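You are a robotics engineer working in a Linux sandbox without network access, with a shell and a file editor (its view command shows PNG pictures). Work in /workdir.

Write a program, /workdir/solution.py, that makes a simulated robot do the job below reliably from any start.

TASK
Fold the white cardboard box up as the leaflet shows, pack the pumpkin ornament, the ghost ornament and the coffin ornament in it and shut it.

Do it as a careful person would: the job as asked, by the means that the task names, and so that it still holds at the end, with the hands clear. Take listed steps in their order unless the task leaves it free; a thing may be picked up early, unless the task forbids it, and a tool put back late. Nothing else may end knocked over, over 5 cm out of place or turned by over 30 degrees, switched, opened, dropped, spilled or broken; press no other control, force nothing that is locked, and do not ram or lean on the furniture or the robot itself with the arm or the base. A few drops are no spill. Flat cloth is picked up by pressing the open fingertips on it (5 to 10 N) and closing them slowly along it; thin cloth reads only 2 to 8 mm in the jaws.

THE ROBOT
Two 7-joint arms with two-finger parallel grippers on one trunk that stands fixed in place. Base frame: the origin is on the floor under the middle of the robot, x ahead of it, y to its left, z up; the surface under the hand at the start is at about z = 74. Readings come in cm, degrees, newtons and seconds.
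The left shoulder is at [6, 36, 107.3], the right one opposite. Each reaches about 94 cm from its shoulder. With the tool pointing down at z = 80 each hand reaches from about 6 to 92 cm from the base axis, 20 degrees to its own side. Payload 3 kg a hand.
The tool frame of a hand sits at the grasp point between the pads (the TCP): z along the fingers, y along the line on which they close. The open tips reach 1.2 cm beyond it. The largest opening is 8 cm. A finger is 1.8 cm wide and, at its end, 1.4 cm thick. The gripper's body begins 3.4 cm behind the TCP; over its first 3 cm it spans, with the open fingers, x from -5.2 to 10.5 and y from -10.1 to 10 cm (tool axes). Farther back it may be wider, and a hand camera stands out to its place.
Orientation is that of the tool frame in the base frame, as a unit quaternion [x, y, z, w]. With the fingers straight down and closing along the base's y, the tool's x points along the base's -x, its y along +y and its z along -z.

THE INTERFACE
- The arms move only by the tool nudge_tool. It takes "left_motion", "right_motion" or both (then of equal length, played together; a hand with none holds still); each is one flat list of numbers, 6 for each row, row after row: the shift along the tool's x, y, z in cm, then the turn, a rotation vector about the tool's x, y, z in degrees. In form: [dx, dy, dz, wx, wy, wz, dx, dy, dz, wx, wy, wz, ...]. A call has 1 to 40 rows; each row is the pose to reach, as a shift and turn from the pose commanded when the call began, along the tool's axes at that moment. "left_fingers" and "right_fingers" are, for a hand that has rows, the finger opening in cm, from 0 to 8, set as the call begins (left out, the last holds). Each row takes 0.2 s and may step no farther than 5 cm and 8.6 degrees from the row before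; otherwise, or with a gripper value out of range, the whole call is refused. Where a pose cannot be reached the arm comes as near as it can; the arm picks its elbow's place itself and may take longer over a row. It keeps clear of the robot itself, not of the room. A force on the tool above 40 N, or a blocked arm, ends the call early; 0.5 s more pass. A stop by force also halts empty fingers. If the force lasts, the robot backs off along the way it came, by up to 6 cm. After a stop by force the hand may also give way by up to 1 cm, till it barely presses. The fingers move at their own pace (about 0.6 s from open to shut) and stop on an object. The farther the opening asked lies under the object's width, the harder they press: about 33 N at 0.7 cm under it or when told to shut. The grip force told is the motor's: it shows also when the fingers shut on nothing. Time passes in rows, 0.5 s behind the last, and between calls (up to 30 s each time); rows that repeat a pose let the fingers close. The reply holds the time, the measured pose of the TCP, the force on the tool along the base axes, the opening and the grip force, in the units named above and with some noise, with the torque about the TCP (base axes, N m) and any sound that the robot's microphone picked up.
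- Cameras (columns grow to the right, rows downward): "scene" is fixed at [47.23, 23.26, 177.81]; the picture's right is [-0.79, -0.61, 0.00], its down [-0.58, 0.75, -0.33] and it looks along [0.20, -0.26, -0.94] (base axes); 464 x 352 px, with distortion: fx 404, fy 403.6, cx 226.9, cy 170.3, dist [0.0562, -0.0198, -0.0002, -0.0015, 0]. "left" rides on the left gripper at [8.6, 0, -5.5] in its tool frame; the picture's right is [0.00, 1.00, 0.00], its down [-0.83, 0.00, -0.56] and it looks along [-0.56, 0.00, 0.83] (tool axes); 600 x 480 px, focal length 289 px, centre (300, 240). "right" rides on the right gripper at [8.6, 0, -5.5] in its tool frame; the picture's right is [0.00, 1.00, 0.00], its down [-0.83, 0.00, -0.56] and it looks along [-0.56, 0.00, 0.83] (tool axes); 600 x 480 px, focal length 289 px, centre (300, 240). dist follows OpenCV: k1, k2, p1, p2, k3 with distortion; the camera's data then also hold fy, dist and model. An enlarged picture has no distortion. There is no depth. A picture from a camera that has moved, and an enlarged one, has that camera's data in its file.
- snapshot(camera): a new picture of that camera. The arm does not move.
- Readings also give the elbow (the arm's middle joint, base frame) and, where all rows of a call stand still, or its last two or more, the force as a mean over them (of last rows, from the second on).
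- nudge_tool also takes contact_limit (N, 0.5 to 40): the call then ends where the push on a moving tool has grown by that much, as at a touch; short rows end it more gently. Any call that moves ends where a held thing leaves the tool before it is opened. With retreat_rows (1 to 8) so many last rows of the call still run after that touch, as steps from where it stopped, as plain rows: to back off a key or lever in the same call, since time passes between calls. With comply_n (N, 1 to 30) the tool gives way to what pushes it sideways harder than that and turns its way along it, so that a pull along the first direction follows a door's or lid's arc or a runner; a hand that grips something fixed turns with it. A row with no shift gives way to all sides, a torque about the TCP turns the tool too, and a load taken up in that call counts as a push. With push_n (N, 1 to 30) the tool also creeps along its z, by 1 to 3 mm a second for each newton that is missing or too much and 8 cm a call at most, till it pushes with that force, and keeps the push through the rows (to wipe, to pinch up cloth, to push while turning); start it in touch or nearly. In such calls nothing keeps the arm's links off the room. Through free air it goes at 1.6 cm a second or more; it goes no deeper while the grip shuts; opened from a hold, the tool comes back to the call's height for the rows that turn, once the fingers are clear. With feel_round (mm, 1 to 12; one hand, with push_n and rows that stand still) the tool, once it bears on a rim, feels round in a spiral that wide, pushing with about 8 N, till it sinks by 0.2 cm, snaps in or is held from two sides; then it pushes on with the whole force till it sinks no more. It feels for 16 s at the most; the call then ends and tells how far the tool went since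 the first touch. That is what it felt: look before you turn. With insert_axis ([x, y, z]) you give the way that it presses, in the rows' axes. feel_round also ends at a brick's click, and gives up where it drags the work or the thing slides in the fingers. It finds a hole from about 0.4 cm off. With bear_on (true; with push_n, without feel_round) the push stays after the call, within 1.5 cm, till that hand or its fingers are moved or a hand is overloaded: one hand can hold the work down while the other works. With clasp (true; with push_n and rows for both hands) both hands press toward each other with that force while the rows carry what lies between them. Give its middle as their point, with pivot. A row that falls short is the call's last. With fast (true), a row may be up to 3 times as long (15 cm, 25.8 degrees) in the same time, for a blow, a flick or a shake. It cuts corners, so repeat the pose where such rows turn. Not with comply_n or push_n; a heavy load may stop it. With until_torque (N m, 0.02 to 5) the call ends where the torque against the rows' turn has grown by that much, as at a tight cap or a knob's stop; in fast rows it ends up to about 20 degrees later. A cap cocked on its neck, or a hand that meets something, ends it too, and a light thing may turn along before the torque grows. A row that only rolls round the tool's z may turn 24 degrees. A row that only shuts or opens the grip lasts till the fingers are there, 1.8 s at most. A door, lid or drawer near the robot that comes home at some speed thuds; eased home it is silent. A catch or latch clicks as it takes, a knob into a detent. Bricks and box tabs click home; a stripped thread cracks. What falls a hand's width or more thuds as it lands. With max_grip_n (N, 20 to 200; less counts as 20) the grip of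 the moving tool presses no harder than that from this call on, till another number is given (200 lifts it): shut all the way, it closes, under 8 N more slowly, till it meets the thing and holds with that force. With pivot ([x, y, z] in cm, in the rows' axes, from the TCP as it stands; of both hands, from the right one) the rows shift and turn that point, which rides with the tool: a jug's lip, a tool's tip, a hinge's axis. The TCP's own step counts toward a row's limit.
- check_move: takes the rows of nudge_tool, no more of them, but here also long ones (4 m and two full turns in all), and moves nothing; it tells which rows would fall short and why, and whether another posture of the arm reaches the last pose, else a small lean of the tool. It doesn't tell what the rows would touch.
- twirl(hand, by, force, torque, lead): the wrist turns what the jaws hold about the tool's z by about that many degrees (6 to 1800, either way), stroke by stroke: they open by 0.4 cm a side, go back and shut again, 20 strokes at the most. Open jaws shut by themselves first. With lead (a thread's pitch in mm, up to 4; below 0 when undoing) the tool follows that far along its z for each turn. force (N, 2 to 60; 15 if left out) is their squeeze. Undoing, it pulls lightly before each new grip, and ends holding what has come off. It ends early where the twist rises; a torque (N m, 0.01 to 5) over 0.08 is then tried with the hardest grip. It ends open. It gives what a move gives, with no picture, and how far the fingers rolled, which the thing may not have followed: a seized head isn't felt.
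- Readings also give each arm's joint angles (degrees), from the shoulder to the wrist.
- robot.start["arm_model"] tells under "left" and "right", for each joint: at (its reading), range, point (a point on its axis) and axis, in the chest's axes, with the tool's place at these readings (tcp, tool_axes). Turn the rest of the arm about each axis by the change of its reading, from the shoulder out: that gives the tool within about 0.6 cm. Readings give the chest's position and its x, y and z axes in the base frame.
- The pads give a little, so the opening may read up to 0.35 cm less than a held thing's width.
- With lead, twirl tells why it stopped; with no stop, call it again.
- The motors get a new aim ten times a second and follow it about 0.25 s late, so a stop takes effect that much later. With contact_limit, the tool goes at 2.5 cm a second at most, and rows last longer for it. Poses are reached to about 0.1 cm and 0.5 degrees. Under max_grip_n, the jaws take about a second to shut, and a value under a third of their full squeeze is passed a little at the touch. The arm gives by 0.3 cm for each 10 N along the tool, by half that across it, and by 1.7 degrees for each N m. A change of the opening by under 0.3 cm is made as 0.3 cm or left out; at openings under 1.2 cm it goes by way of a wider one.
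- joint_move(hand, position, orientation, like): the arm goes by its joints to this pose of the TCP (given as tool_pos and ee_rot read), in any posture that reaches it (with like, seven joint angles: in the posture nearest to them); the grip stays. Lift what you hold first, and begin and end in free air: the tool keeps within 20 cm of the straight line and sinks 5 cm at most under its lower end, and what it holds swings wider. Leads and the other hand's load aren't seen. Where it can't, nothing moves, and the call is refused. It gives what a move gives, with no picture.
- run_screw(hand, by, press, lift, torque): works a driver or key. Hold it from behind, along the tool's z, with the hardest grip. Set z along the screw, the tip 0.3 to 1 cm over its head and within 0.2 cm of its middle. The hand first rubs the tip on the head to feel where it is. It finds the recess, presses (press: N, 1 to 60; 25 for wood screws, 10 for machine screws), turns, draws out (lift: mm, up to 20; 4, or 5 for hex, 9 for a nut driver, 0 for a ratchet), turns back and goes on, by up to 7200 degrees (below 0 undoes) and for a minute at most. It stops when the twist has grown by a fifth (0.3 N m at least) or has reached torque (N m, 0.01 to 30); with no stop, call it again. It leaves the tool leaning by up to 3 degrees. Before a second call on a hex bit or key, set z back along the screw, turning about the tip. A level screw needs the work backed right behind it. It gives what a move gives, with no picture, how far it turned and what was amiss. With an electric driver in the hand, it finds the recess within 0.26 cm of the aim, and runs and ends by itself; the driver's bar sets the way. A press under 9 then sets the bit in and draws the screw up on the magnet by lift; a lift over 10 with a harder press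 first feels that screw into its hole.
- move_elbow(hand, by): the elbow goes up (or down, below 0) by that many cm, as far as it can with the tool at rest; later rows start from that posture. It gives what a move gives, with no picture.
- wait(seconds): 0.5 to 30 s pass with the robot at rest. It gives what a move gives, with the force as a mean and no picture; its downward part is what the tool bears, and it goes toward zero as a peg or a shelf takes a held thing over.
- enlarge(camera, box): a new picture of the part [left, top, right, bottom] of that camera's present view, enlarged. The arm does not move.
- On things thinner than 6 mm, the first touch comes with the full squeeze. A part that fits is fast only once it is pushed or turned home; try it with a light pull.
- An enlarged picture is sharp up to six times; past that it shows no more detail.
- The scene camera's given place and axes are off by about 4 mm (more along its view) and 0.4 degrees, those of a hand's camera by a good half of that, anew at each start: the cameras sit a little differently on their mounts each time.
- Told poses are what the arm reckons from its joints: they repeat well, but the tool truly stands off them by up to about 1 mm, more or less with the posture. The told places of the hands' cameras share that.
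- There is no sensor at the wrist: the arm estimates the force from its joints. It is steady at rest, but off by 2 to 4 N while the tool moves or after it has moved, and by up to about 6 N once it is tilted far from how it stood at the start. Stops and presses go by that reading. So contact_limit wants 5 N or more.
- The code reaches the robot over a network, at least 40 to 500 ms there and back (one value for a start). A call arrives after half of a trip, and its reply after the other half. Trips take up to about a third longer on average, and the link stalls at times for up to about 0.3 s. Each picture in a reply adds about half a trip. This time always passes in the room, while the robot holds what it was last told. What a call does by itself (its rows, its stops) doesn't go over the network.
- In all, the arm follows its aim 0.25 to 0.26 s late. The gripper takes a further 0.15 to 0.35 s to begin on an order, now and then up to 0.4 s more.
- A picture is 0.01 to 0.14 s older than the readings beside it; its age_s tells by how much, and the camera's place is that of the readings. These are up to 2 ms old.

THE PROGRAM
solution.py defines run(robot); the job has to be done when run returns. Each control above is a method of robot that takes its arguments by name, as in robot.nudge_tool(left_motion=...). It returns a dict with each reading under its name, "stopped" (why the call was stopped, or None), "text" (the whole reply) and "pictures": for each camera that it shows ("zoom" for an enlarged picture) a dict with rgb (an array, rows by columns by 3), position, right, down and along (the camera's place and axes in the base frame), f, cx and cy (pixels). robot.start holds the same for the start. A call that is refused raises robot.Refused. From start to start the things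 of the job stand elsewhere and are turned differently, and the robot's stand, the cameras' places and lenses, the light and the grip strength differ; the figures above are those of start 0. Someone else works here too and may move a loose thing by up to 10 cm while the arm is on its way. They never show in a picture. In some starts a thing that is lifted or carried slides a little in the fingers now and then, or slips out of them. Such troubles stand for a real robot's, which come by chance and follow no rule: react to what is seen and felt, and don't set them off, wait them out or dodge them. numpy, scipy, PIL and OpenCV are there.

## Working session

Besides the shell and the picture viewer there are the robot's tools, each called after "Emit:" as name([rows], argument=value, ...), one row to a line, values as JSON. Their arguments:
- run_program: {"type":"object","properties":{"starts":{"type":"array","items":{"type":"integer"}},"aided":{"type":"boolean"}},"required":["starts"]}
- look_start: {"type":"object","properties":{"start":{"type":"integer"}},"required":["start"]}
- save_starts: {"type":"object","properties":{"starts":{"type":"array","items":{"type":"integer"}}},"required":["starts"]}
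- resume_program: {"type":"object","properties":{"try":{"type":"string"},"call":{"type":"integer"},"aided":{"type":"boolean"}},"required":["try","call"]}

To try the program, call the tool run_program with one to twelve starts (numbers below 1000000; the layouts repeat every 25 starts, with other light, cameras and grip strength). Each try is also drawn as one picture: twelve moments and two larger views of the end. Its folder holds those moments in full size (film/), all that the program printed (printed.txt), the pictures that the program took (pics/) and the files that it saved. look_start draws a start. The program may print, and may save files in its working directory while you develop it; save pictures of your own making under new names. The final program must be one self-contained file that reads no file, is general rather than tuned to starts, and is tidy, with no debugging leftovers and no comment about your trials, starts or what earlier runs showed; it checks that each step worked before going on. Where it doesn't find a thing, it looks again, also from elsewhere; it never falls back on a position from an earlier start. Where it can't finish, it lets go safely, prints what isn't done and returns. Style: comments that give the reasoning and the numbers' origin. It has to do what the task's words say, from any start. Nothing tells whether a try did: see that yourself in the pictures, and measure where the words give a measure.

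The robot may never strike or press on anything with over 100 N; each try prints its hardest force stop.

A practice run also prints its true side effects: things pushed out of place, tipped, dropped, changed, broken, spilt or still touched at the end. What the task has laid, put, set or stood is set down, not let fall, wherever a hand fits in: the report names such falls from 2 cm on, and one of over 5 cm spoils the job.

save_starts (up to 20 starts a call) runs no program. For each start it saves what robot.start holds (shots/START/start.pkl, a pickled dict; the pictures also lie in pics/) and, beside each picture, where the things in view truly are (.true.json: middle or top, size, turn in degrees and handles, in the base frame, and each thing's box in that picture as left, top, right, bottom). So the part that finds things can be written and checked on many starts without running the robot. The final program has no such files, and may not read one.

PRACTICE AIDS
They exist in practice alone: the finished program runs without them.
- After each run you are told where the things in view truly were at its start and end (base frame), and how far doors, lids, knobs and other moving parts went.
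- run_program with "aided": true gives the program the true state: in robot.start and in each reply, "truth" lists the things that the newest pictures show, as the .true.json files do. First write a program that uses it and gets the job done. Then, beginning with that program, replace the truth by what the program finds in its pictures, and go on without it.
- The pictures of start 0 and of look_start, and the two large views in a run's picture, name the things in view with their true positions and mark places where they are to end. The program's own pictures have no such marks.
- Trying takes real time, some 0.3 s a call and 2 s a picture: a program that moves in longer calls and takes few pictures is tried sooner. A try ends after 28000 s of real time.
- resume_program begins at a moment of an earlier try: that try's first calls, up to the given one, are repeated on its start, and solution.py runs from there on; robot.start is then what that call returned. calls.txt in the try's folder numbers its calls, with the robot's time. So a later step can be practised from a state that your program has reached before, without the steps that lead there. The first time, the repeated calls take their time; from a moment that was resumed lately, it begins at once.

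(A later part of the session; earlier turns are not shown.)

View /workdir/v/a.png

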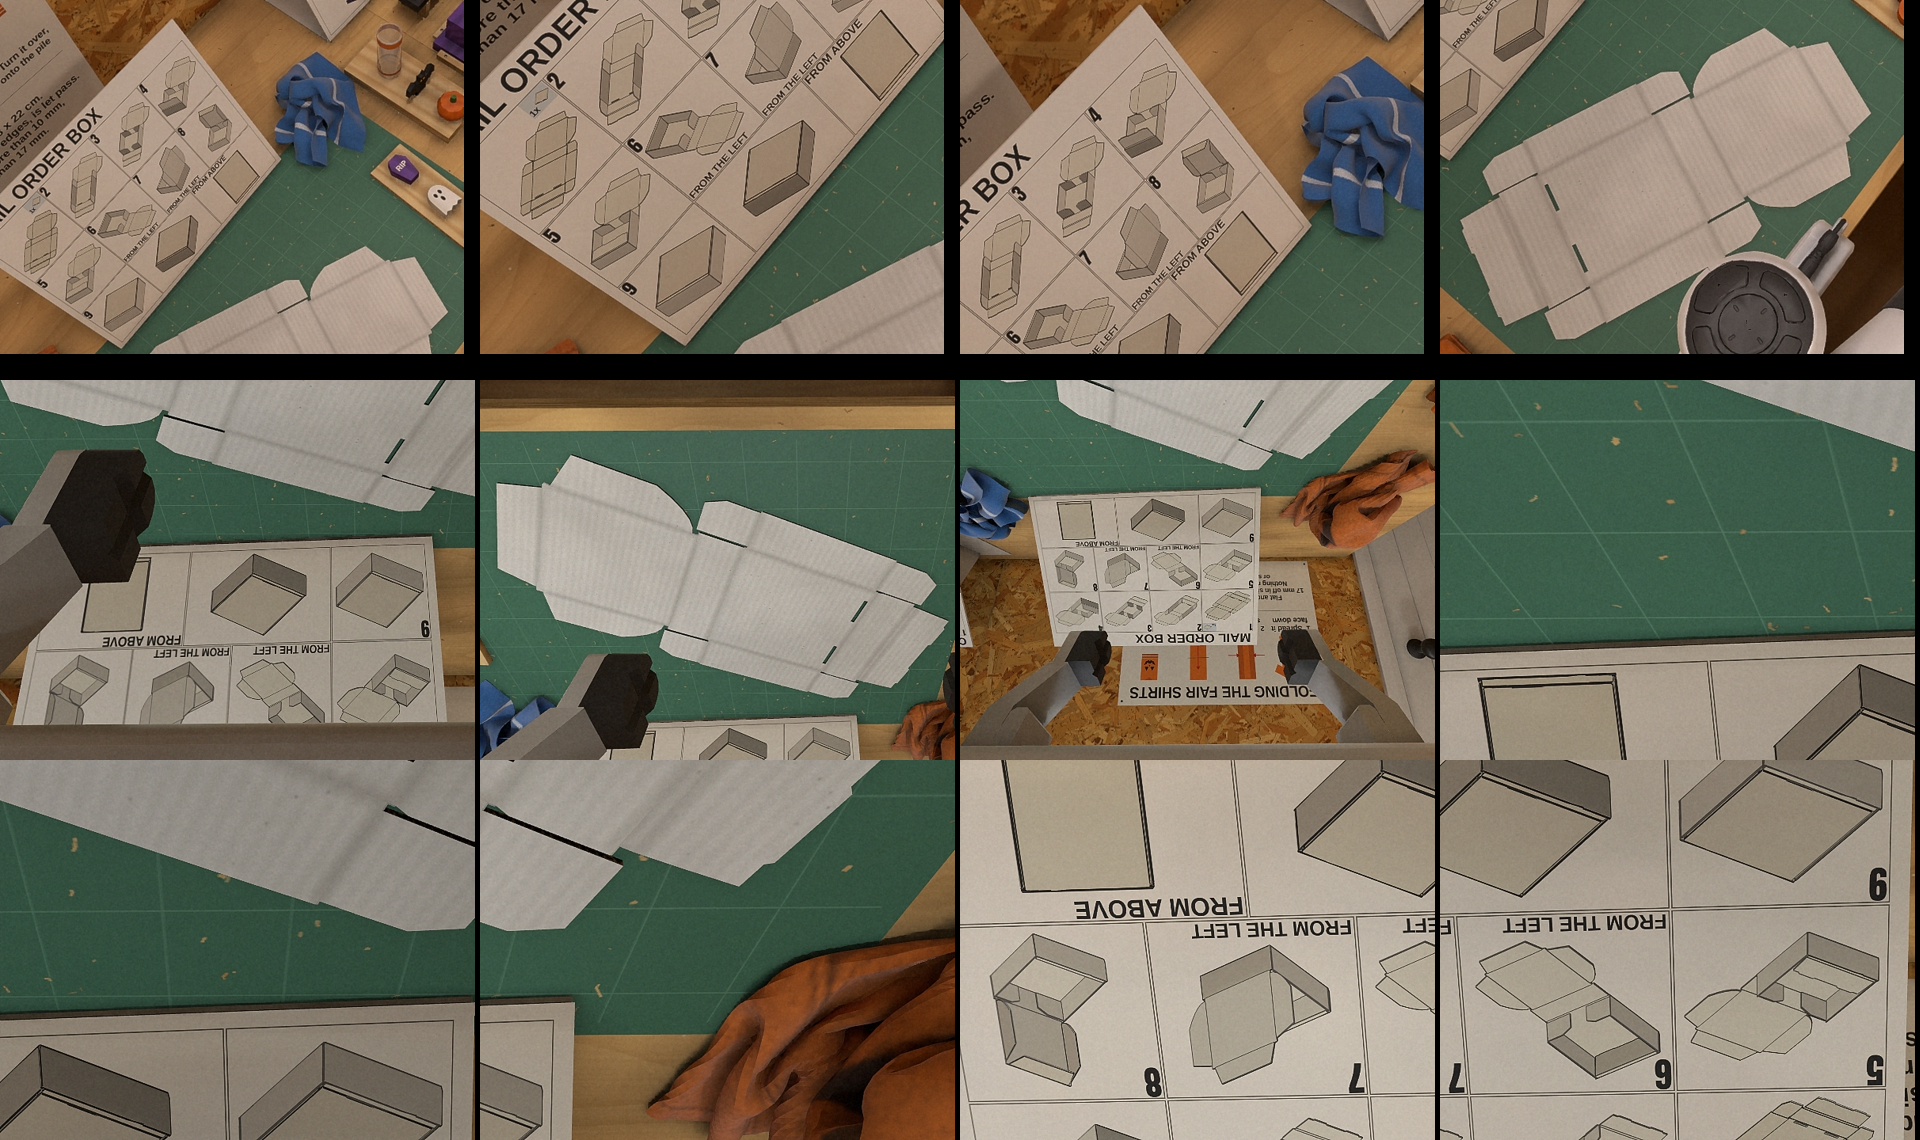

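```bash
cd /workdir
cat build.py; cat dev.py; cat ed.py; ls src; sed -n 1,200p dry.py | head -120
```

```text
"""build.py final | build.py [try key] [HELP=1] [UNTIL=key] [MAXFAIL=n] [VERBOSE=0]"""
import sys,glob,json
src=''.join(open(f).read() for f in sorted(glob.glob('/workdir/src/*.py')))
args=[a for a in sys.argv[1:] if '=' not in a]; opt=dict(HELP=0,UNTIL=None,MAXFAIL=3,VERBOSE=1,TRACED='',STATE=None,N0=0,MID='',BOX='')
for a in sys.argv[1:]:
    if '=' in a: k,v=a.split('=',1); opt[k]=int(v) if v.isdigit() else v
if args==['final']: open('/workdir/solution.py','w').write(src); sys.exit()
if args:
    d=glob.glob(f'/workdir/runs/{args[0]}*')[0]; S=[json.loads(l) for l in open(d+'/state.jsonl')]
    S=[s for s in S if s['key'].startswith(args[1]) or str(s['n'])==args[1]][0]; opt['STATE']=S; opt['N0']=opt['N0'] or S['n']
    print('resume',d.split('/')[-1],'call',S['n'],S['key'],'t',S['t'],[l.strip() for l in open(d+'/calls.txt') if l.split()[0]==str(S['n'])])
open('/workdir/solution.py','w').write(src+'\n'+''.join(f'{k} = {v!r}\n' for k,v in opt.items())+open('/workdir/dev.py').read())


# ======================= development tail =======================
import builtins, json, pickle, time, traceback
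np.set_printoptions(precision=2, suppress=True, linewidth=200)
def print(*a):
    with open('log.txt', 'a') as f: builtins.print(*a, file=f)
TRACE = [0]; NAMES = set(Job.__dict__) | set(Lookout.__dict__)
class Spy:
    def __init__(s, robot): s.r = robot; s.start = robot.start; s.Refused = robot.Refused; s.n = N0; s.t = robot.start['t']; s.T = {}; s.note(robot.start)
    def note(s, r):
        s.t = r.get('t', s.t); t = r.get('truth') or []
        if isinstance(t, dict): t = t.get('things', [])
        s.now = {x['name'].replace('white cardboard box ', '').replace('white cardboard box', 'box'): x for x in t}; s.T.update(s.now)
    def __getattr__(s, k):
        def call(**kw):
            r = getattr(s.r, k)(**kw); s.n += 1; s.note(r)
            if 'left_joint angles' in r and k in ('nudge_tool', 'move_elbow'):
                with open('q.jsonl', 'a') as o: o.write(json.dumps([s.n, [f.name for f in traceback.extract_stack() if f.name in NAMES][:3], *(np.array(r[h + x]).tolist() for x in ('_joint angles', '_force', '_tool_pos') for h in HANDS)]) + '\n')
            for l in r['text'].split('\n'):
                if l.startswith('heard') or 'out of reach' in l or (k == 'check_move' and 'every row' not in r['text']): print(f'  [{s.n}] {l[:170]}')
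            if TRACE[0] and k == 'nudge_tool':
                c = changes(JOB, .7); h = [h for h in HANDS if h + '_motion' in kw][0]
                if c or h + '_fingers' in kw: print(f'    [{s.n}]', c, f'{h[0]} w{r[h + "_grip_width"]} g{r[h + "_grasp_force"]:.0f} z{r[h + "_tool_pos"][2] - 74:.2f} F{r[h + "_force"][1]:.0f},{r[h + "_force"][2]:.0f}')
            if r.get('stopped'): print(f'  [{s.n}] STOP', r['stopped'][:150])
            return r
        return call
def short(n): return ''.join(w[0] for w in n.split()).upper() if ' ' in n else n
def true_angles(job, T):
    far, near = ('right', 'left') if job.box.lid_side > 0 else ('left', 'right'); out = {}
    for n in PANELS:
        k = n.replace('far', far).replace('near', near).replace('wing', 'lid wing').replace('flap', 'lid flap')
        if k in T and 'now' in T[k]: out[n] = T[k]['now']
    return out
def nm(n): return {'far wing': 'fw', 'near wing': 'nw'}.get(n, short(n))
LAST = {}
def changes(job, lim=1.9):
    if not job.box: return ''
    out = []; b = job.robot.T.get('box')
    if b:
        d = np.round([b['centre'][0] - job.box.x, b['centre'][1] - job.box.y], 1)
        if np.abs(d).max() > .15 and (lim > 1 or np.abs(d - LAST.get('off', 0)).max() > .11): LAST['off'] = d; out.append(f'off{d}')
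    for n, a in true_angles(job, job.robot.now).items():
        if abs(a - LAST.get(n, 0)) > lim: LAST[n] = a; out.append(f'{nm(n)}={a:.0f}')
    return ' '.join(out)
_fit, _init, _pic, _match = locate, Job.__init__, Job.picture, match_ornament
FIT = {}
def locate(*a, **k):
    r = _fit(*a, **k); FIT['share'] = r[1]; FIT['box'] = r[0]; return r
def match_ornament(name, plan, *a):
    r = _match(name, plan, *a); t = JOB.robot.T.get(name + ' ornament')
    print(f'  [{JOB.robot.n}] {name} s{r[0]:.2f} {r[1][:2]} {np.degrees(np.arctan2(r[2][1], r[2][0])) - 90:.0f}', *([t['centre'], t['yaw'], t['tilt']] if t else [])); return r
_patch = find_patch
def find_patch(name, *a):
    p = _patch(name, *a); t = JOB.robot.T.get(name + ' ornament')
    print(f'  [{JOB.robot.n}] patch', p and f'{p.middle[:2]} {p.across[:2]} w{p.width:.1f}', *([t['centre'], t['yaw'], t['tilt']] if t else [])); return p
def init(s, robot):
    global JOB; JOB = s; _init(s, robot)
    if STATE:
        s.aim = {h: Pose(np.array(p), np.array(R)) for h, (p, R) in STATE['aim'].items()}; s.box = Box(*STATE['box'])
        s.mounts = {k: np.array(v) for k, v in STATE['mounts'].items()}; s.strip = tuple(STATE['strip']); s.clicks = STATE.get('clicks', 0); s.tint = np.array(STATE.get('tint', [1.08, 1, .92])); s.fallen = {k: np.array(v) for k, v in STATE.get('fallen', {}).items()}
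    if MID:
        s.aim = {h: s.pose(h) for h in HANDS}
        if BOX: s.box = s.box.moved(*map(float, BOX.split(',')))
def picture(s, cam):
    p = _pic(s, cam); p.n = s.robot.n; return p
Job.__init__, Job.picture = init, picture
_measure = Job.measure
def measure(s, pictures, creases=(), **k):
    prior = s.box; t0 = time.process_time(); mounts = [p.mount for p in pictures]; FIT.clear()
    try: _measure(s, pictures, creases, **k); err = None
    except Trouble as e: err = e
    b = s.robot.T.get('box'); A = true_angles(s, s.robot.T); got = FIT['box']
    with open('looks.pkl', 'ab') as f: pickle.dump(dict(pics=[(p.n, p.camera, p.mount, p.blockers) for p in pictures], prior=(prior.x, prior.y, prior.yaw, prior.angles), creases=list(creases), true=b and (*b['centre'][:2], b['yaw'], A)), f)
    o = f'  [{s.robot.n}] look {pictures[0].camera[0]} s{FIT["share"]:.2f} ({got.x:.1f},{got.y:.1f},{got.yaw:.0f})'
    if b: o += f' e{np.array([got.x - b["centre"][0], got.y - b["centre"][1], wrapped(got.yaw - b["yaw"])])}'
    o += ''.join(f' {nm(n)}={a:.0f}' + (f'/{A[n]:.0f}' if n in A else '') for n, a in got.angles.items() if n in creases or abs(a - A.get(n, a)) > 4)
    print(o + (f' {time.process_time() - t0:.0f}s' if time.process_time() - t0 > 4 else ''))
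    if HELP and b:
        bad = err or np.hypot(got.x - b['centre'][0], got.y - b['centre'][1]) > .3 or any(abs(a - A.get(n, a)) > 8 for n, a in got.angles.items())
        if bad: print('   ^ truth used'); s.box = Box(*b['centre'][:2], b['yaw'], {n: A.get(n, a) for n, a in got.angles.items()}); return
    if err: raise err
Job.measure = measure
SKIP = [STATE['key']] if STATE else []
def top(name):
    f = getattr(Job, name)
    def g(s, *a):
        key = f'{name}{list(a)}'
        if SKIP:
            if key != SKIP[0]: return
            SKIP.pop()
        if UNTIL and key.startswith(UNTIL): raise SystemExit
        with open('state.jsonl', 'a') as o: o.write(json.dumps(dict(key=key, n=s.robot.n, t=s.robot.t, aim={h: [p.tolist(), R.tolist()] for h, (p, R) in s.aim.items()}, box=[s.box.x, s.box.y, s.box.yaw, s.box.angles], mounts={k: v.tolist() for k, v in s.mounts.items()}, strip=list(s.strip), clicks=s.clicks, tint=s.tint.tolist(), fallen={k: v.tolist() for k, v in s.fallen.items()}), default=float) + '\n')
        print(f'== [{s.robot.n}] {key} t{s.robot.t:.0f}' + (f' strip{np.array(s.strip)}' if name == 'raise_sides' else '')); return f(s, *a)
    setattr(Job, name, g)
for n in 'raise_sides fold_ears lock_front_wall fold_lid_panels pack shut'.split(): top(n)
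def sub(name):
    f = getattr(Job, name)
    def g(s, *a, **k):
        TRACE[0] += name in TRACED
        try: r = f(s, *a, **k)
        finally: TRACE[0] -= name in TRACED
        h = a[0] if a and isinstance(a[0], str) and a[0] in HANDS else None
        o = f' lag{s.lag(h)} F{s.reading[h + "_force"][2]:.0f}' if name == 'press' else f' z{r:.2f}' if name == 'feel' else f' w{s.opening("right")}' if name == 'take' else ''
        c = changes(s)
        if VERBOSE or c: print(f'  [{s.robot.n}] {name}{o} {c}')
        return r
    setattr(Job, name, g)
for n in 'press feel lift_edge bend_inward fold_ear square_sides raise_front_wall roll_front_wall seat_tabs fold_flap take set_down raise_lid swing_lid_over tuck_flap press_lid_home'.split():
    if hasattr(Job, n): sub(n)
def once(name):
    f = getattr(Job, name); left = [1]
    def g(s, *a, **k):
        if left: return left.pop()
        return f(s, *a, **k)
    setattr(Job, name, g)
for n in MID.split(',') if MID else (): once(n)
_let = Job.let_go; FAILS = [0]
def let_go(s):
    print('   at', ' < '.join(f'{f.name}' for f in traceback.extract_tb(__import__('sys').exc_info()[2])[::-1] if f.name not in ('g', 'run', '<lambda>', 'call')), changes(s), {h[0]: s.pose(h).place for h in HANDS})
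    FAILS[0] += 1
    if FAILS[0] > MAXFAIL: raise SystemExit
    _let(s)
Job.let_go = let_go
_run = run
def run(robot):
    spy = Spy(robot)
    try: _run(spy)
    except SystemExit: print('dev stop')
    except Exception: print(traceback.format_exc()[-900:])
    T = spy.T; o = ''
    if 'box' in T:
        A = true_angles(JOB, T); b = Box(*T['box']['centre'][:2], T['box']['yaw'])
        o = f' box({b.x:.0f},{b.y:.0f},{b.yaw:.0f}) ' + ' '.join(f'{nm(n)}={A.get(n, -1):.0f}' for n in ('front wall', 'back wall', 'lid', 'flap', 'far wing', 'near wing'))
    print(f'end [{spy.n}] t{spy.t:.0f}' + o)
class Ed:
    def __init__(s,f): s.f='/workdir/src/'+f; s.s=open(s.f).read()
    def __call__(s,a,b):
        assert s.s.count(a)==1,(a,s.s.count(a)); s.s=s.s.replace(a,b); open(s.f,'w').write(s.s)
A,V,M,L,J=[lambda a,b,f=f: Ed(f)(a,b) for f in ('a_model.py','b_vision.py','c_motion.py','d_look.py','e_job.py')]
a_model.py
b_vision.py
c_motion.py
d_look.py
e_job.py
import sys,glob,pickle
import check,geo
from vis import truth0
exec(''.join(open(f).read() for f in sorted(glob.glob('/workdir/src/*.py'))))
np.set_printoptions(precision=1,suppress=True,linewidth=200)
import inspect
class Fake:
    class Refused(Exception): pass
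    def __init__(s,k):
        s.start=pickle.load(open(f'shots/{k}/start.pkl','rb')); s.t=0; s.n=0; s.issues={}
        s.P={h:Pose(np.array(s.start[h+'_tool_pos']),upright(0)) for h in HANDS}; s.w={h:8 for h in HANDS}; s.q={h:np.array(s.start[h+'_joint angles']) for h in HANDS}
    def read(s,text=''):
        s.n+=1; r=dict(t=s.t,text=text,stopped=None)
        for h in HANDS: r.update({h+'_tool_pos':s.P[h].place,h+'_ee_rot':Rotation.from_matrix(s.P[h].axes).as_quat(),h+'_force':[0,0,0],h+'_grip_width':s.w[h]})
        return r
    def rows(s,h,m):
        p,R=s.P[h]; return [Pose(p+R@r[:3],R@Rotation.from_rotvec(r[3:],degrees=True).as_matrix()) for r in np.reshape(m,(-1,6))]
    def flag(s,kind,v):
        w='<'.join([f.function for f in inspect.stack(0) if f.function in Job.__dict__ or f.function in Lookout.__dict__ or f.function=='park'][:3]); k=(w,kind); s.issues[k]=min(v,s.issues.get(k,99))
    def ik(s,h,P,q):
        q,e=geo.ik(h,*P,q,it=30)
        if e>.3:
            q2,e2=geo.ik(h,*P,None,it=120)
            if e2<e: q,e=q2,e2
        return q,e
    def nudge_tool(s,**k):
        for h in HANDS:
            if h+'_motion' not in k: continue
            s.w[h]=k.get(h+'_fingers',s.w[h]); assert 0<=s.w[h]<=8; rows=s.rows(h,k[h+'_motion']); assert len(rows)<=40; s.t+=.2*len(rows)+.7
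            for i,r in enumerate(rows):
                assert np.linalg.norm(r.place-s.P[h].place)<5 and np.degrees(Rotation.from_matrix(r.axes.T@s.P[h].axes).magnitude())<8.6
                s.P[h]=r
                if i%2 and i<len(rows)-1: continue
                s.q[h],e=s.ik(h,r,s.q[h])
                if e>.3: s.flag('REACH '+h,-e)
                elif s.q[h][3]<36: s.flag('stretch '+h,s.q[h][3])
                H={x:check.placed(s.P[x],s.w[x]) for x in HANDS}
                if np.linalg.norm(s.P['left'].place-s.P['right'].place)<32:
                    d=min((check.cdist(A,B),a+'|'+b) for a,A in H['left'].items() for b,B in H['right'].items())
                    if d[0]<2: s.flag('hands '+d[1],d[0])
                C={x:geo.arm_caps(x,s.q[x]) for x in HANDS}
                d=min(check.segd(a[0],a[1],b[0],b[1])-a[2]-b[2] for a in C['left'].values() for b in C['right'].values())
                if d<7: s.flag('arms',d)
                for x,o in (HANDS,HANDS[::-1]):
                    for cn,(a,b,rad) in C[o].items():
                        pts=a+(b-a)*np.linspace(0,1,8)[:,None]
                        if np.linalg.norm(pts-s.P[x].place,axis=1).min()>30: continue
                        loc=(pts-s.P[x].place)@s.P[x].axes
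                        d=np.linalg.norm(np.maximum(0,np.abs(loc-[0,0,-6.7])-[2.2,10.1,3.3]),axis=1).min()-rad
                        if d<5: s.flag(f'{x} body|{cn}',d)
                for n,A in H[h].items():
                    if n[:3] in('tip','fin'): continue
                    if A[:,2].min()<74.8: s.flag('table '+n,A[:,2].min()-74)
                    if A[:,2].min()<80 and JOB.box:
                        for m,B in JOB.box.corners().items():
                            d=check.cdist(A,B)
                            if d<.3: s.flag(f'{n}|{m}',d)
        return s.read()
    def wait(s,seconds): s.t+=seconds; return s.read()
    def joint_move(s,hand,like,**k): s.t+=2; s.q[hand]=geo.ik(hand,*s.P[hand],like,200)[0]; return s.read()
    def move_elbow(s,**k): return s.read()
    def check_move(s,**k):
        (key,m),=k.items(); h=key.split('_')[0]
        return s.read('every row is in reach' if all(s.ik(h,r,s.q[h])[1]<.3 for r in s.rows(h,m)) else 'no')
REST={'side':83,'ear':90,'wing':93,'flap':62,'front wall':90,'lid':92,'back wall':22}
SEAT=Job.seat_tabs
def setup(k):
    T=truth0(k); b=T['white cardboard box']; g=globals(); at={}
    g['search_box']=lambda *a: Box(*b['centre'][:2],b['yaw']); g['fit_box']=g['locate']=lambda box,*a,**k:(box,1)
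    g['scan_crease']=lambda box,p,n:box
    gh=T['ghost ornament']; yr=gh['centre'][1]+4.5+13*abs(cosd(gh['yaw'])); yl={5:32,17:32,18:37,19:37,21:37}.get(k,42)
    g['card_tint']=lambda *a:1; g['free_strip']=lambda *a:(yr,yl)
    Job.picture=lambda s,c: type('P',(),dict(camera=c,mount=0)); Job.feel=lambda s,h,p,d:(s.move(h,p.up(-.3)),p.place[2]-.3)[1]
    Job.press=lambda s,h,p,f,touching=False: s.move(h,p); Job.lag=lambda s,h: np.zeros(3) if inspect.stack(0)[1].function!='lift_edge' or 'missing' not in open('/workdir/src/e_job.py').read() or 'bite' not in inspect.stack(0)[1].frame.f_locals else inspect.stack(0)[1].frame.f_locals['flat']*.33
    def spot(s,name,near,span,scale):
        t=T[name+' ornament']
        if inspect.stack(0)[1].function=='inspect' and inspect.stack(0)[2].function=='pack': return 1,near,None
        at['w']=ORNAMENTS[name].width; return 1,np.array([*t['centre'][:2],ORNAMENT_TOP]),np.array([-sind(t['yaw']),cosd(t['yaw']),0])
    Job.spot=spot; Job.opening=lambda s,h: at.get('w',0); Job.clicks=property(lambda s:2*('w2' in at),lambda s,v:0); st=SEAT; Job.seat_tabs=lambda s:(st(s),at.update(w2=1))
_i=Job.__init__
def init(s,r):
    global JOB; JOB=s; _i(s,r)
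Job.__init__=init
for k in map(int,sys.argv[1:]):
    setup(k); f=Fake(k); run(f); print('start',k,'calls',f.n,'t',round(f.t),'strip',np.array(JOB.strip),'end',JOB.box.origin)
    for (w,kind),v in f.issues.items(): print(f'   {kind} {v:.1f} @{w}')
```

```bash
cd /workdir && sed -n 615,990p solution.py
```

```text
# --------------------------------------------------------------------- motion

# The hand in its tool frame, from the robot's description and from touching the table.
TIP = 1.18       # the fingertips end this far beyond the tool's point
THICK = 1.38     # a fingertip, along the closing line
HALF_WIDE = 0.9  # half a fingertip, across that line
PALM = -3.4
CAMERA = np.array([8.6, 0, -5.5])
STIFFNESS = 33   # N for each cm by which a hand stays behind its aim
SHOULDER = {"left": np.array([6, 36, 0]), "right": np.array([6, -36, 0])}  # seen from above
CLEAR = TABLE + 16  # at this height the tool's point passes over everything on the mat


class Pose(namedtuple("Pose", "place axes")):
    def shifted(self, shift):
        return Pose(self.place + shift, self.axes)

    def up(self, rise):
        return self.shifted(UP * rise)

    def at_least(self, height):
        return self.up(max(0, height - self.place[2]))

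    def turned(self, centre, axis, angle):
        matrix = turn(axis, angle)
        return Pose(centre + matrix @ (self.place - centre), matrix @ self.axes)


def tool_axes(fingers, camera):
    """The tool's axes from where its fingers point and on which side its camera is."""
    z = unit(fingers)
    x = unit(camera - z * (camera @ z))
    return np.column_stack([x, np.cross(z, x), z])


def leaning(lean, toward, camera_on_top=True):
    """Axes of a hand that leans that way and closes across it."""
    camera = UP * sind(lean) - toward * cosd(lean)
    return tool_axes(-toward * sind(lean) - UP * cosd(lean), camera if camera_on_top else -camera)


def upright(heading):
    """Axes of a hand that points down, its camera turned that far from the robot's side."""
    return tool_axes(-UP, -np.array([cosd(heading), sind(heading), 0]))


def heading_of(axes):
    return np.degrees(np.arctan2(-axes[1, 0], -axes[0, 0]))


def tip_corners(axes, opening=0):
    """The corners of the fingers' ends, from the tool's point."""
    return np.array([[x, side * (opening / 2 + y), TIP] for x in (-HALF_WIDE, HALF_WIDE)
                     for side in (-1, 1) for y in (0, THICK)]) @ axes.T


def resting(axes, point, opening=0):
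    """The pose in which the fingertips' lowest edge has its middle on the point."""
    corners = tip_corners(axes, opening)
    return Pose(point - corners[corners[:, 2] < corners[:, 2].min() + 0.02].mean(0), axes)


def part_at(axes, part, point):
    """The pose that puts a part of the hand, given in the tool frame, on the point."""
    return Pose(point - axes @ part, axes)


def against(axes, crease, flat, angle, radius):
    """Shut fingers against the outer face of a panel, which lay along flat and stands at angle."""
    along, outward = flat * cosd(angle) + UP * sind(angle), flat * sind(angle) - UP * cosd(angle)
    corners = tip_corners(axes)
    gaps = corners @ outward
    weights = np.exp((gaps.min() - gaps) / 0.12)  # so the touch passes smoothly from corner to corner
    touch = weights @ corners / weights.sum()
    touch += outward * (gaps.min() - touch @ outward)
    return Pose(crease + along * radius + outward * CARD / 2 - touch, axes)


def between(start, way, step, swing):
    """Poses from start through the way, at most step cm and swing degrees apart."""
    rows = []
    for end in way:
        spin = Rotation.from_matrix(start.axes.T @ end.axes).as_rotvec()
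        size = max(np.linalg.norm(end.place - start.place) / step, np.degrees(np.linalg.norm(spin)) / swing)
        rows += [Pose(start.place + (end.place - start.place) * share,
                      start.axes @ Rotation.from_rotvec(spin * share).as_matrix())
                 for share in steps(0, 1, 1 / max(1, size - 1e-6))]
        start = end
    return rows


class Arms:
    """Moves the hands through poses in the base frame.

    The robot takes rows relative to the pose it was last told, so that aim is kept here. A hand
    presses by being aimed into the work, and how far it lags behind tells the force more finely
    than the force reading does.
    """

    def __init__(self, robot):
        self.robot, self.reading = robot, robot.start
        self.aim = {hand: self.pose(hand) for hand in HANDS}
        self.clicks = 0

    def pose(self, hand):
        return Pose(np.array(self.reading[f"{hand}_tool_pos"], float),
                    Rotation.from_quat(self.reading[f"{hand}_ee_rot"]).as_matrix())

    def lag(self, hand):
        return self.pose(hand).place - self.aim[hand].place

    def opening(self, hand):
        return self.reading[f"{hand}_grip_width"]

    def wait(self, seconds):
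        self.reading = self.robot.wait(seconds=seconds)

    def motion(self, hand, rows):
        place, axes = self.aim[hand]
        return {f"{hand}_motion": [round(float(number), 4) for row in rows for number in (
            *axes.T @ (row.place - place), *Rotation.from_matrix(axes.T @ row.axes).as_rotvec(degrees=True))]}

    def reaches(self, hand, way):
        return "every row is in reach" in self.robot.check_move(**self.motion(hand, way))["text"]

    def move(self, hand, *way, fingers=None, step=3.5, swing=8, hold=0, **options):
        """Go through the poses, step cm in each 0.2 s row, and stay for hold rows."""
        rows = between(self.aim[hand], way or [self.aim[hand]], step, swing)
        rows += rows[-1:] * hold
        if fingers is not None:
            options[f"{hand}_fingers"] = fingers
        while rows:
            batch, rows = rows[:40], rows[40:]
            self.reading = self.robot.nudge_tool(**self.motion(hand, batch), **options)
            options.pop(f"{hand}_fingers", None)
            text, stopped = self.reading["text"], self.reading["stopped"]
            self.clicks += sum(line.count("click") for line in text.splitlines() if line.startswith("heard"))
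            if stopped:  # a stop leaves both hands aimed where they are
                self.aim = {each: self.pose(each) for each in HANDS}
                raise (Dropped if "held thing" in stopped else Trouble)(stopped)
            if "out of reach" in text:
                self.aim[hand] = self.pose(hand)
                raise Trouble(f"the {hand} hand fell short of a pose")
            self.aim[hand] = batch[-1]

    def work(self, hand, *way, **options):
        """A move with card between the fingers; card that gives is taken for a dropped thing."""
        way = way or [self.aim[hand]]
        for _ in range(3):
            try:
                return self.move(hand, *way, **options)
            except Dropped:
                way = way[-1:]
        raise Trouble("the card keeps slipping from the fingers")

    def fly(self, hand, pose, fingers=None, height=CLEAR):
        """Up, across and down to a pose in free air."""
        start, end = self.aim[hand].at_least(height), pose.at_least(height)
        if start.place[2] > self.aim[hand].place[2]:
            self.move(hand, start)
        headings = heading_of(start.axes), heading_of(end.axes)
        # The wrist can't swing the camera round by the far side.
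        by_way = [Pose((start.place + end.place) / 2, upright(np.mean(headings)))] * int(np.ptp(headings) > 100)
        self.move(hand, *by_way, end, fingers=fingers)
        if end.place[2] > pose.place[2]:
            self.move(hand, pose, step=1.3)  # slow enough for the force stop to act in time

    def park(self, hand):
        """Beside the table, out of the other hand's way and view. A joint move also makes the aim exact."""
        pose = Pose(SHOULDER[hand] * [1, 1.15, 1] + [32, 0, TABLE + 26], upright(0))
        # It is set upright while still well out; leaning close to the shoulder, it would twist the arm.
        aside = pose.shifted([np.clip(self.aim[hand].place[0] - pose.place[0], 0, 18), 0, 0])
        self.move(hand, self.aim[hand].at_least(CLEAR), Pose(aside.place, self.aim[hand].axes))
        self.fly(hand, aside)
        self.move(hand, pose)
        self.reading = self.robot.joint_move(
            hand=hand, position=pose.place.tolist(), orientation=Rotation.from_matrix(pose.axes).as_quat().tolist(),
            like=self.robot.start[f"{hand}_joint angles"])

    def raise_elbow(self, hand):
        """An elbow that has drifted inward would bring the wrist down on the other arm."""
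        self.reading = self.robot.move_elbow(hand=hand, by=10)

    def feel(self, hand, pose, depth):
        """Sink from the pose, 10 N at a time, till the hand rests on something. Gives its height."""
        self.move(hand, pose, step=0.5, hold=1)
        idle = self.lag(hand)[2]
        for sunk in steps(0, depth, 0.3):
            self.move(hand, pose.up(-sunk), step=0.2, hold=1)
            if self.lag(hand)[2] - idle > 0.13:
                return self.pose(hand).place[2]
        raise Trouble(f"the {hand} hand felt nothing where it should have touched")

    def press(self, hand, pose, force, touching=False):
        """Press down on what lies at the pose with about that force, and stay so."""
        self.work(hand, pose.up(0 if touching else 0.4), step=0.4, hold=2)
        idle = 0 if touching else self.reading[f"{hand}_force"][2]
        # A loaded arm gives outward by 0.015 cm for each N, so the aim is drawn in by as much.
        inward = unit((SHOULDER[hand] - pose.place) * [1, 1, 0]) * 0.015
        depth, expected = 0.25, 5
        for _ in range(6):
            self.work(hand, pose.up(-depth).shifted(inward * expected), step=0.2, hold=3)
            felt = self.reading[f"{hand}_force"][2] - idle
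            if felt > force - 3:
                return
            deeper = min(0.7, (force - felt) / STIFFNESS)
            depth, expected = depth + deeper, min(force, felt + 28 * deeper)
        if felt < force / 2:
            raise Trouble(f"the {hand} hand found nothing to press on")

    def release(self, hand):
        """End a press and rise clear."""
        here = Pose(self.pose(hand).place, self.aim[hand].axes)
        self.work(hand, here.up(0.2), here.up(1.5), step=0.4)


# -------------------------------------------------------------------- looking

# The middle of the part of a hand's picture that its fingers leave free, in the tool frame.
SIGHT = np.array([-sind(17.6), 0, cosd(17.6)])
HAND_BALLS = [((0, 0, -1), 3), ((0, -6.5, -7), 5), ((0, 0, -7), 6), ((0, 6.5, -7), 5), (CAMERA, 3),
              ((0, 0, -14), 6)]
WRIST = np.array([0, 0, -21])


def toward_shoulder(hand, place, line):
    """Axes of an upright hand with its camera along the line, on the side the wrist manages best."""
    return tool_axes(-UP, line if line @ (SHOULDER[hand] - place) > 0 else -line)


def overhead(hand, target, height, spin=0):
    """An upright hand that looks at the target, drawn in to a reach that is easy at that height."""
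    out = (target - SHOULDER[hand]) * [1, 1, 0]
    place = SHOULDER[hand] + out * min(1, 66 / np.linalg.norm(out)) + UP * (TABLE + height)
    return Pose(place, upright(np.degrees(np.arctan2(out[1], out[0])) + spin))


class Lookout(Arms):
    """Keeps track of where the box is and how far it is folded."""

    def __init__(self, robot):
        super().__init__(robot)
        self.box = None
        self.mounts = dict.fromkeys(HANDS, np.zeros(6))
        self.spins = cycle((0, 12, -12))  # so that a second search sees the mat a little differently
        self.strip = self.tint = None

    def angle(self, crease):
        return self.box.angles.get(crease, 0)

    def picture(self, camera):
        self.wait(0.5)  # a picture is a little older than its readings, so the hand must be at rest
        data = self.robot.snapshot(camera=camera)["pictures"][camera]
        blockers = []
        for hand in set(HANDS) - {camera}:
            place, axes = self.pose(hand)
            blockers += [(place + axes @ centre, radius) for centre, radius in HAND_BALLS]
            blockers += [(centre, 9) for centre in np.linspace(place + axes @ WRIST, self.reading[f"{hand}_elbow"], 6)]
        return Picture(camera, data, self.mounts[camera], blockers)

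    def measure(self, pictures, creases=()):
        """Bring the box up to date. The creases named may stand at any angle, the others as before."""
        box, share = refit(self.box, pictures, creases)
        for shape in (*FRONT_SHAPES.values(), *BACK_SHAPES.values()):
            if share < CLEAR_FIT and set(shape) <= set(creases):  # a whole end may have sprung to another shape
                other = refit(self.box.folded(shape), pictures, creases)
                if other[1] > share + 0.1:
                    box, share = other
        if share < GOOD_FIT:
            raise Trouble("the box is not where it should be")
        self.box = box

    def survey(self):
        """Each hand's half of the mat from high up; the scene camera may stand behind an arm."""
        for hand in HANDS:
            self.park(hand)
        spin, pictures = next(self.spins), []
        for hand in HANDS:
            self.fly(hand, Pose(SHOULDER[hand] * [0, 0.55, 0] + [56, 0, TABLE + 33], upright(spin)))
            pictures.append(self.picture(hand))
            self.park(hand)
        return pictures

    def find_box(self, creases=()):
        """From high up roughly, then from close by exactly."""
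        first, last, sure = self.strip is None, self.box, apart_from(creases)
        overview = self.survey()
        self.box = rough = search_box(overview, None if first else last, creases)
        # The first time, the flat blank also serves to find how each camera sits on its mount,
        # which takes views from several heights and sides.
        pictures = []
        for hand in HANDS:
            target = self.box.at(0, 17 if hand == self.box.back else -4, 0)
            for height, spin in ((27, 0), (17, 65), (21, -65)) if first else ((24, 0),):
                self.fly(hand, overhead(hand, target, height, spin))
                pictures.append(self.picture(hand))
            self.park(hand)
        if first:
            pictures += overview
            for reach in (1.5, 0.9):
                self.box = fit_box(self.box, pictures, calibrate=True, reach=reach)[0]
        else:  # from afar a flat panel can pass for the end of the box, so more starts are tried
            starts = [last] + [rough.moved(*rough.at(0, v, 0)[:2], rough.yaw) for v in (0, -3, 3)]
            self.box = best_fit(locate(start, pictures, sure) for start in starts)
        self.measure(pictures, creases)
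        if first:
            self.mounts = {picture.camera: picture.mount for picture in pictures}
            self.tint = card_tint(self.box, [picture for picture in pictures if picture.camera == "right"])
            self.strip = free_strip(overview, self.box)

    def outward(self, hand):
        return self.box.v if hand == self.box.back else -self.box.v

    def station(self, hand, axes=None, fingers=None, out=17):
        """To the hand's own end of the box. Only there is it far enough from the other to turn."""
        place = self.box.origin + self.outward(hand) * out + UP * 20.5
        self.move(hand, self.aim[hand].at_least(TABLE + 9), Pose(place, self.aim[hand].axes))
        if axes is not None:
            self.fly(hand, Pose(place, axes), fingers)

    def view(self, hand, out=17):
        """Leaning like this, the camera sees the table from 3 cm behind the hand to 28 cm ahead."""
        self.station(hand, leaning(33, self.outward(hand)), out=out)
        return [self.picture(hand)]

    def look(self, hand, *creases, out=17):
        self.measure(self.view(hand, out), creases)

    def look_down(self, hand, *creases, u=0):
        """A look that is in reach however the box lies."""
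        self.fly(hand, overhead(hand, self.box.at(u, 0, 0) + self.outward(hand) * 7, 22))
        self.measure([self.picture(hand)], creases)

    def plan_round(self, place, span, scale):
        ranges = [(middle - span, middle + span) for middle in place[:2]]
        return Plan(self.picture("right"), *ranges, ORNAMENT_TOP, scale, self.tint)

    def wide_view(self, place):
        self.fly("right", overhead("right", place - [6, 0, 0], 27))  # the camera sees most ahead of the hand
        return self.plan_round(place, 22, 6)

    def close_view(self, place, line):
        """Nearly straight down, so that no wall hides what lies there."""
        pose = part_at(toward_shoulder("right", place, line), CAMERA + SIGHT * 18, place)
        out = (pose.place - SHOULDER["right"]) * [1, 1, 0]
        self.fly("right", pose.shifted(-unit(out) * max(0, np.linalg.norm(out) - 79)))
        return self.plan_round(place, 8, 10)

    def inspect(self, name, place, line):
        """The ornament's middle and the way its head points; None unless it lies there face up."""
        score, middle, head = match_ornament(name, self.close_view(place, line))
        return (middle, head) if score > 0.55 else None

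    def find_ornament(self, name):
        """Like inspect, but wherever it lies; the right hand is then just above it."""
        beside = np.array([68, self.strip[0] - 7, TABLE])  # what bounds the free strip there is the board
        for place in (beside, beside + [10, 0, 0], self.box.at(0, 0, 0), self.box.at(0, -20 * self.box.lid_side, 0),
                      beside - [0, 14, 0], beside - [12, 0, 0]):
            score, middle, head = match_ornament(name, self.wide_view(place))
            found = score > 0.45 and self.inspect(name, middle, head)
            if found:
                return found
        return None

    def find_fallen(self, name, near):
        """The patch of an ornament that has tumbled away from that place, and the close view that shows it."""
        for shift in ([0, 0, 0], [10, 0, 0], [-10, 0, 0]):
            patch = find_patch(name, self.wide_view(near + shift), self.box, near)
            if patch and np.linalg.norm(patch.middle - near) < 20:  # further off lie other things of its colour
                plan = self.close_view(patch.middle, np.cross(patch.across, UP))
                patch = find_patch(name, plan, self.box, patch.middle)
                if patch:
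                    return patch, plan
        raise Trouble(f"the {name} fell and is nowhere to be seen")
```

```bash
cd /workdir && sed -n 1014,1143p solution.py; sed -n 1222,1233p solution.py; sed -n 1326,1347p solution.py
```

```text
class Job(Lookout):
    def __init__(self, robot):
        super().__init__(robot)
        self.fallen = {}  # where an ornament has slipped from the fingers

    # ---- holding and moving the box

    def hold_down(self, hand, v, lean):
        """Pin the card to the table; 28 N holds it against the 10 N it takes to lift an edge."""
        pose = resting(leaning(lean, self.outward(hand)), self.box.at(0, v, CARD))
        self.fly(hand, pose.up(1.2), fingers=0)
        self.press(hand, pose, 28)

    def palm_over(self, hand, distance, lean):
        """Hover with the palm across both side walls. Gives the pose in which it lies on them."""
        axes = leaning(lean, self.outward(hand), camera_on_top=False)
        pose = part_at(axes, [2, 0, PALM], self.box.origin + self.outward(hand) * distance + UP * HEIGHT)
        self.station(hand, axes, fingers=0)
        self.fly(hand, pose.up(1.5))
        return pose

    def shift_box(self, x, y):
        """Take the box by a wall and set it down at (x, y), with the lid straight to one side."""
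        box = self.box
        swing = wrapped(90 - 90 * box.lid_side - box.yaw)
        if np.hypot(x - box.x, y - box.y) < 1.2 and abs(swing) < 3:
            return
        if box.locked:
            hand, grip = box.front, Pose(box.at(0, -7.83, 3.9), tool_axes(-UP, -box.u))
            self.station(hand, grip.axes)
        else:  # by a side wall, abreast of the blank's middle
            place = box.at(-SIDE if self.angle(side_name(-1)) > SIDE_BEND.least else SIDE, 5, 3.7)
            hand, grip = "left", Pose(place, toward_shoulder("left", place, box.v))
        self.fly(hand, grip.up(3.5), fingers=4)
        self.move(hand, grip, step=1)
        self.work(hand, fingers=0, hold=4)

        # While the box turns, its ends are kept inside the free strip.
        stages = [box.moved(box.x + (x - box.x) * share, box.y + (y - box.y) * share, box.yaw + swing * share)
                  for share in np.linspace(0, 1, 9)]
        spans = [np.concatenate(list(stage.corners().values()))[:, 1] for stage in stages]
        bounds = np.r_[self.strip, spans[0], spans[-1]]
        way = []
        for stage, span in zip(stages, spans):
            aside = max(0, bounds.min() - span.min()) - max(0, span.max() - bounds.max())
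            way.append(grip.turned(box.origin, UP, stage.yaw - box.yaw)
                       .shifted(stage.origin - box.origin + [0, aside, 0.25]))
        self.move(hand, *way, way[-1].up(-0.25), step=1.2, swing=4, hold=1)
        self.work(hand, fingers=3.5, hold=3)
        self.move(hand, self.aim[hand].up(5))
        self.box = stages[-1]
        self.look(hand, out=9)

    def make_room(self, x, y, front_room, lid_room):
        """Shift the box as near to (x, y) as leaves that much of the free strip on each side of its middle."""
        right, left = (front_room, lid_room)[::self.box.lid_side]
        # Where the strip is too narrow, the left is the side to give: the mat ends before the shirts begin.
        y = max(min(y, self.strip[1] - left), self.strip[0] + right)
        for _ in range(2):  # a second time only if the wall slid in the fingers
            self.shift_box(x, y)

    # ---- bending a panel

    def lift_edge(self, hand, axes, crease, flat, length, lag=0.33, height=CLEAR):
        """Lift a flat panel, which no finger gets under, by the friction on its cut edge.

        crease is a point on the table under the crease and flat the way the panel lies from it.
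        The backs of the shut fingers push on the edge with about 10 N and rise along its arc.
        Gives how much further in than expected the edge was felt.
        """
        lead = (tip_corners(axes) @ -flat).max() - resting(axes, np.zeros(3)).place @ flat

        def at(out, up):  # the leading finger's back that far out, the tips that far up
            return resting(axes, crease + flat * (out + lead) + UP * up)

        # The edge is under 3 mm high, so the tips slide in on the table, which is found by touch.
        beside, on_top = at(length + 0.7, 0), at(length - 1.5 - lead, CARD)
        self.fly(hand, beside.up(1.2), fingers=0, height=height)
        try:
            level = self.feel(hand, beside.up(0.35), 0.9) - beside.place[2] - 0.08
        except Trouble:
            level = -np.inf
        if level < -0.3:  # more than the arm's error: they are beyond the table's rim and have to pass just over it
            self.move(hand, beside.up(1.2), on_top.up(1), step=1)
            level = self.feel(hand, on_top.up(0.35), 0.9) - on_top.place[2] + 0.05
            self.move(hand, on_top.up(0.6), beside.up(1), step=1)
        self.move(hand, beside.up(level), step=0.2, hold=1)
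        bite = 0.45
        for _ in range(4):
            self.move(hand, at(length - bite, level), step=0.22, hold=1)
            missing = lag - self.lag(hand) @ flat
            if missing < 0.05:
                break
            bite += min(0.45, 1.6 * missing)
        further = np.clip(bite - self.lag(hand) @ flat - 0.1, 0, 0.6)  # the box gives by 0.1 cm
        # Past 45 degrees the edge slides off the finger; the panel then stays at about 15.
        self.move(hand, *(at((length - bite - min(0.15, angle / 100)) * cosd(angle),
                             level + (length - 0.3) * sind(angle)) for angle in steps(0, 45, 14 / length)), hold=1)
        self.move(hand, at(length + 2, length * sind(45)), step=0.6)
        return further

    def bend_inward(self, hand, name, axes, crease, flat, length, bend, height=CLEAR):
        """Lift a side or a wing, then get under it and bend it far past upright."""
        if self.angle(name) < 10:
            tilted = turn(np.cross(flat, UP), 3) @ axes  # so that the trailing finger can't catch on the table's rim
            crease = crease - flat * self.lift_edge(hand, tilted, crease, flat, length, height=height)
        radius = length - 1.1

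        def at(out, up):  # the shut fingers' leading back that far out from the crease
            return resting(axes, crease + flat * (out + THICK) + UP * up)

        def pushing(angle):  # up to upright the panel's edge slides on the finger, then the tip on the panel
            if angle <= 90:
                return at(length * cosd(angle) + CARD / 2 * sind(angle), max(0.3, length * sind(angle) - 1.15))
            return at(radius * cosd(angle) + CARD / 2 * sind(angle),
                      radius * sind(angle) + CARD / 2 * (1 - cosd(angle)))

        if self.angle(name) >= 10:
            self.fly(hand, at(length + 2, 3), fingers=0, height=height)
        self.move(hand, at(length + 1, 0.3), pushing(10), step=1)
        self.move(hand, *map(pushing, steps(10, bend.angle, 5)), hold=2)
        self.wait(bend.seconds)
        self.move(hand, *map(pushing, steps(bend.angle, 70, 9)), at(length * cosd(70) + 0.5, length + 1), hold=1)
        self.box = self.box.folded({name: bend.rest})

    def expect(self, creases, least):
        low = [name for name in creases if self.angle(name) < least]
        if low:
            raise Trouble(f"the {' and the '.join(low)} did not stay bent")

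    # ---- leaflet steps 4 to 6: the front wall

    def jaws(self, inward, up, tilt, opening):
        """Fingers that close along v and point tilt degrees into the box.

        The inner finger's tip is inward from the front wall's crease and up from the table.
        """
        box = self.box
        axes = tool_axes(box.v * sind(tilt) - UP * cosd(tilt), -box.u)
        closing = box.v * cosd(tilt) + UP * sind(tilt)
        return Pose(box.at(0, inward - END, up) - closing * opening / 2 - axes[:, 2] * TIP, axes)

    def lock_front_wall(self):
        """Each of the two tabs clicks as it goes home."""
        box = self.box
        if box.locked:
            above = self.jaws(2.1, 7, 0, 3).shifted(box.u * -5)
            self.station(box.front, above.axes, fingers=3)
            self.fly(box.front, above)
        else:
            self.square_sides()
            self.look(box.front)
            if self.angle("front wall") < 30:
                self.raise_front_wall()
        try:
            if not box.locked:
                self.roll_front_wall()
            self.seat_tabs()
        except Trouble:
            self.work(box.front, fingers=8, hold=4)
            raise
        if self.clicks < 2:
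            raise Trouble("the inner wall's tabs did not click home")
```

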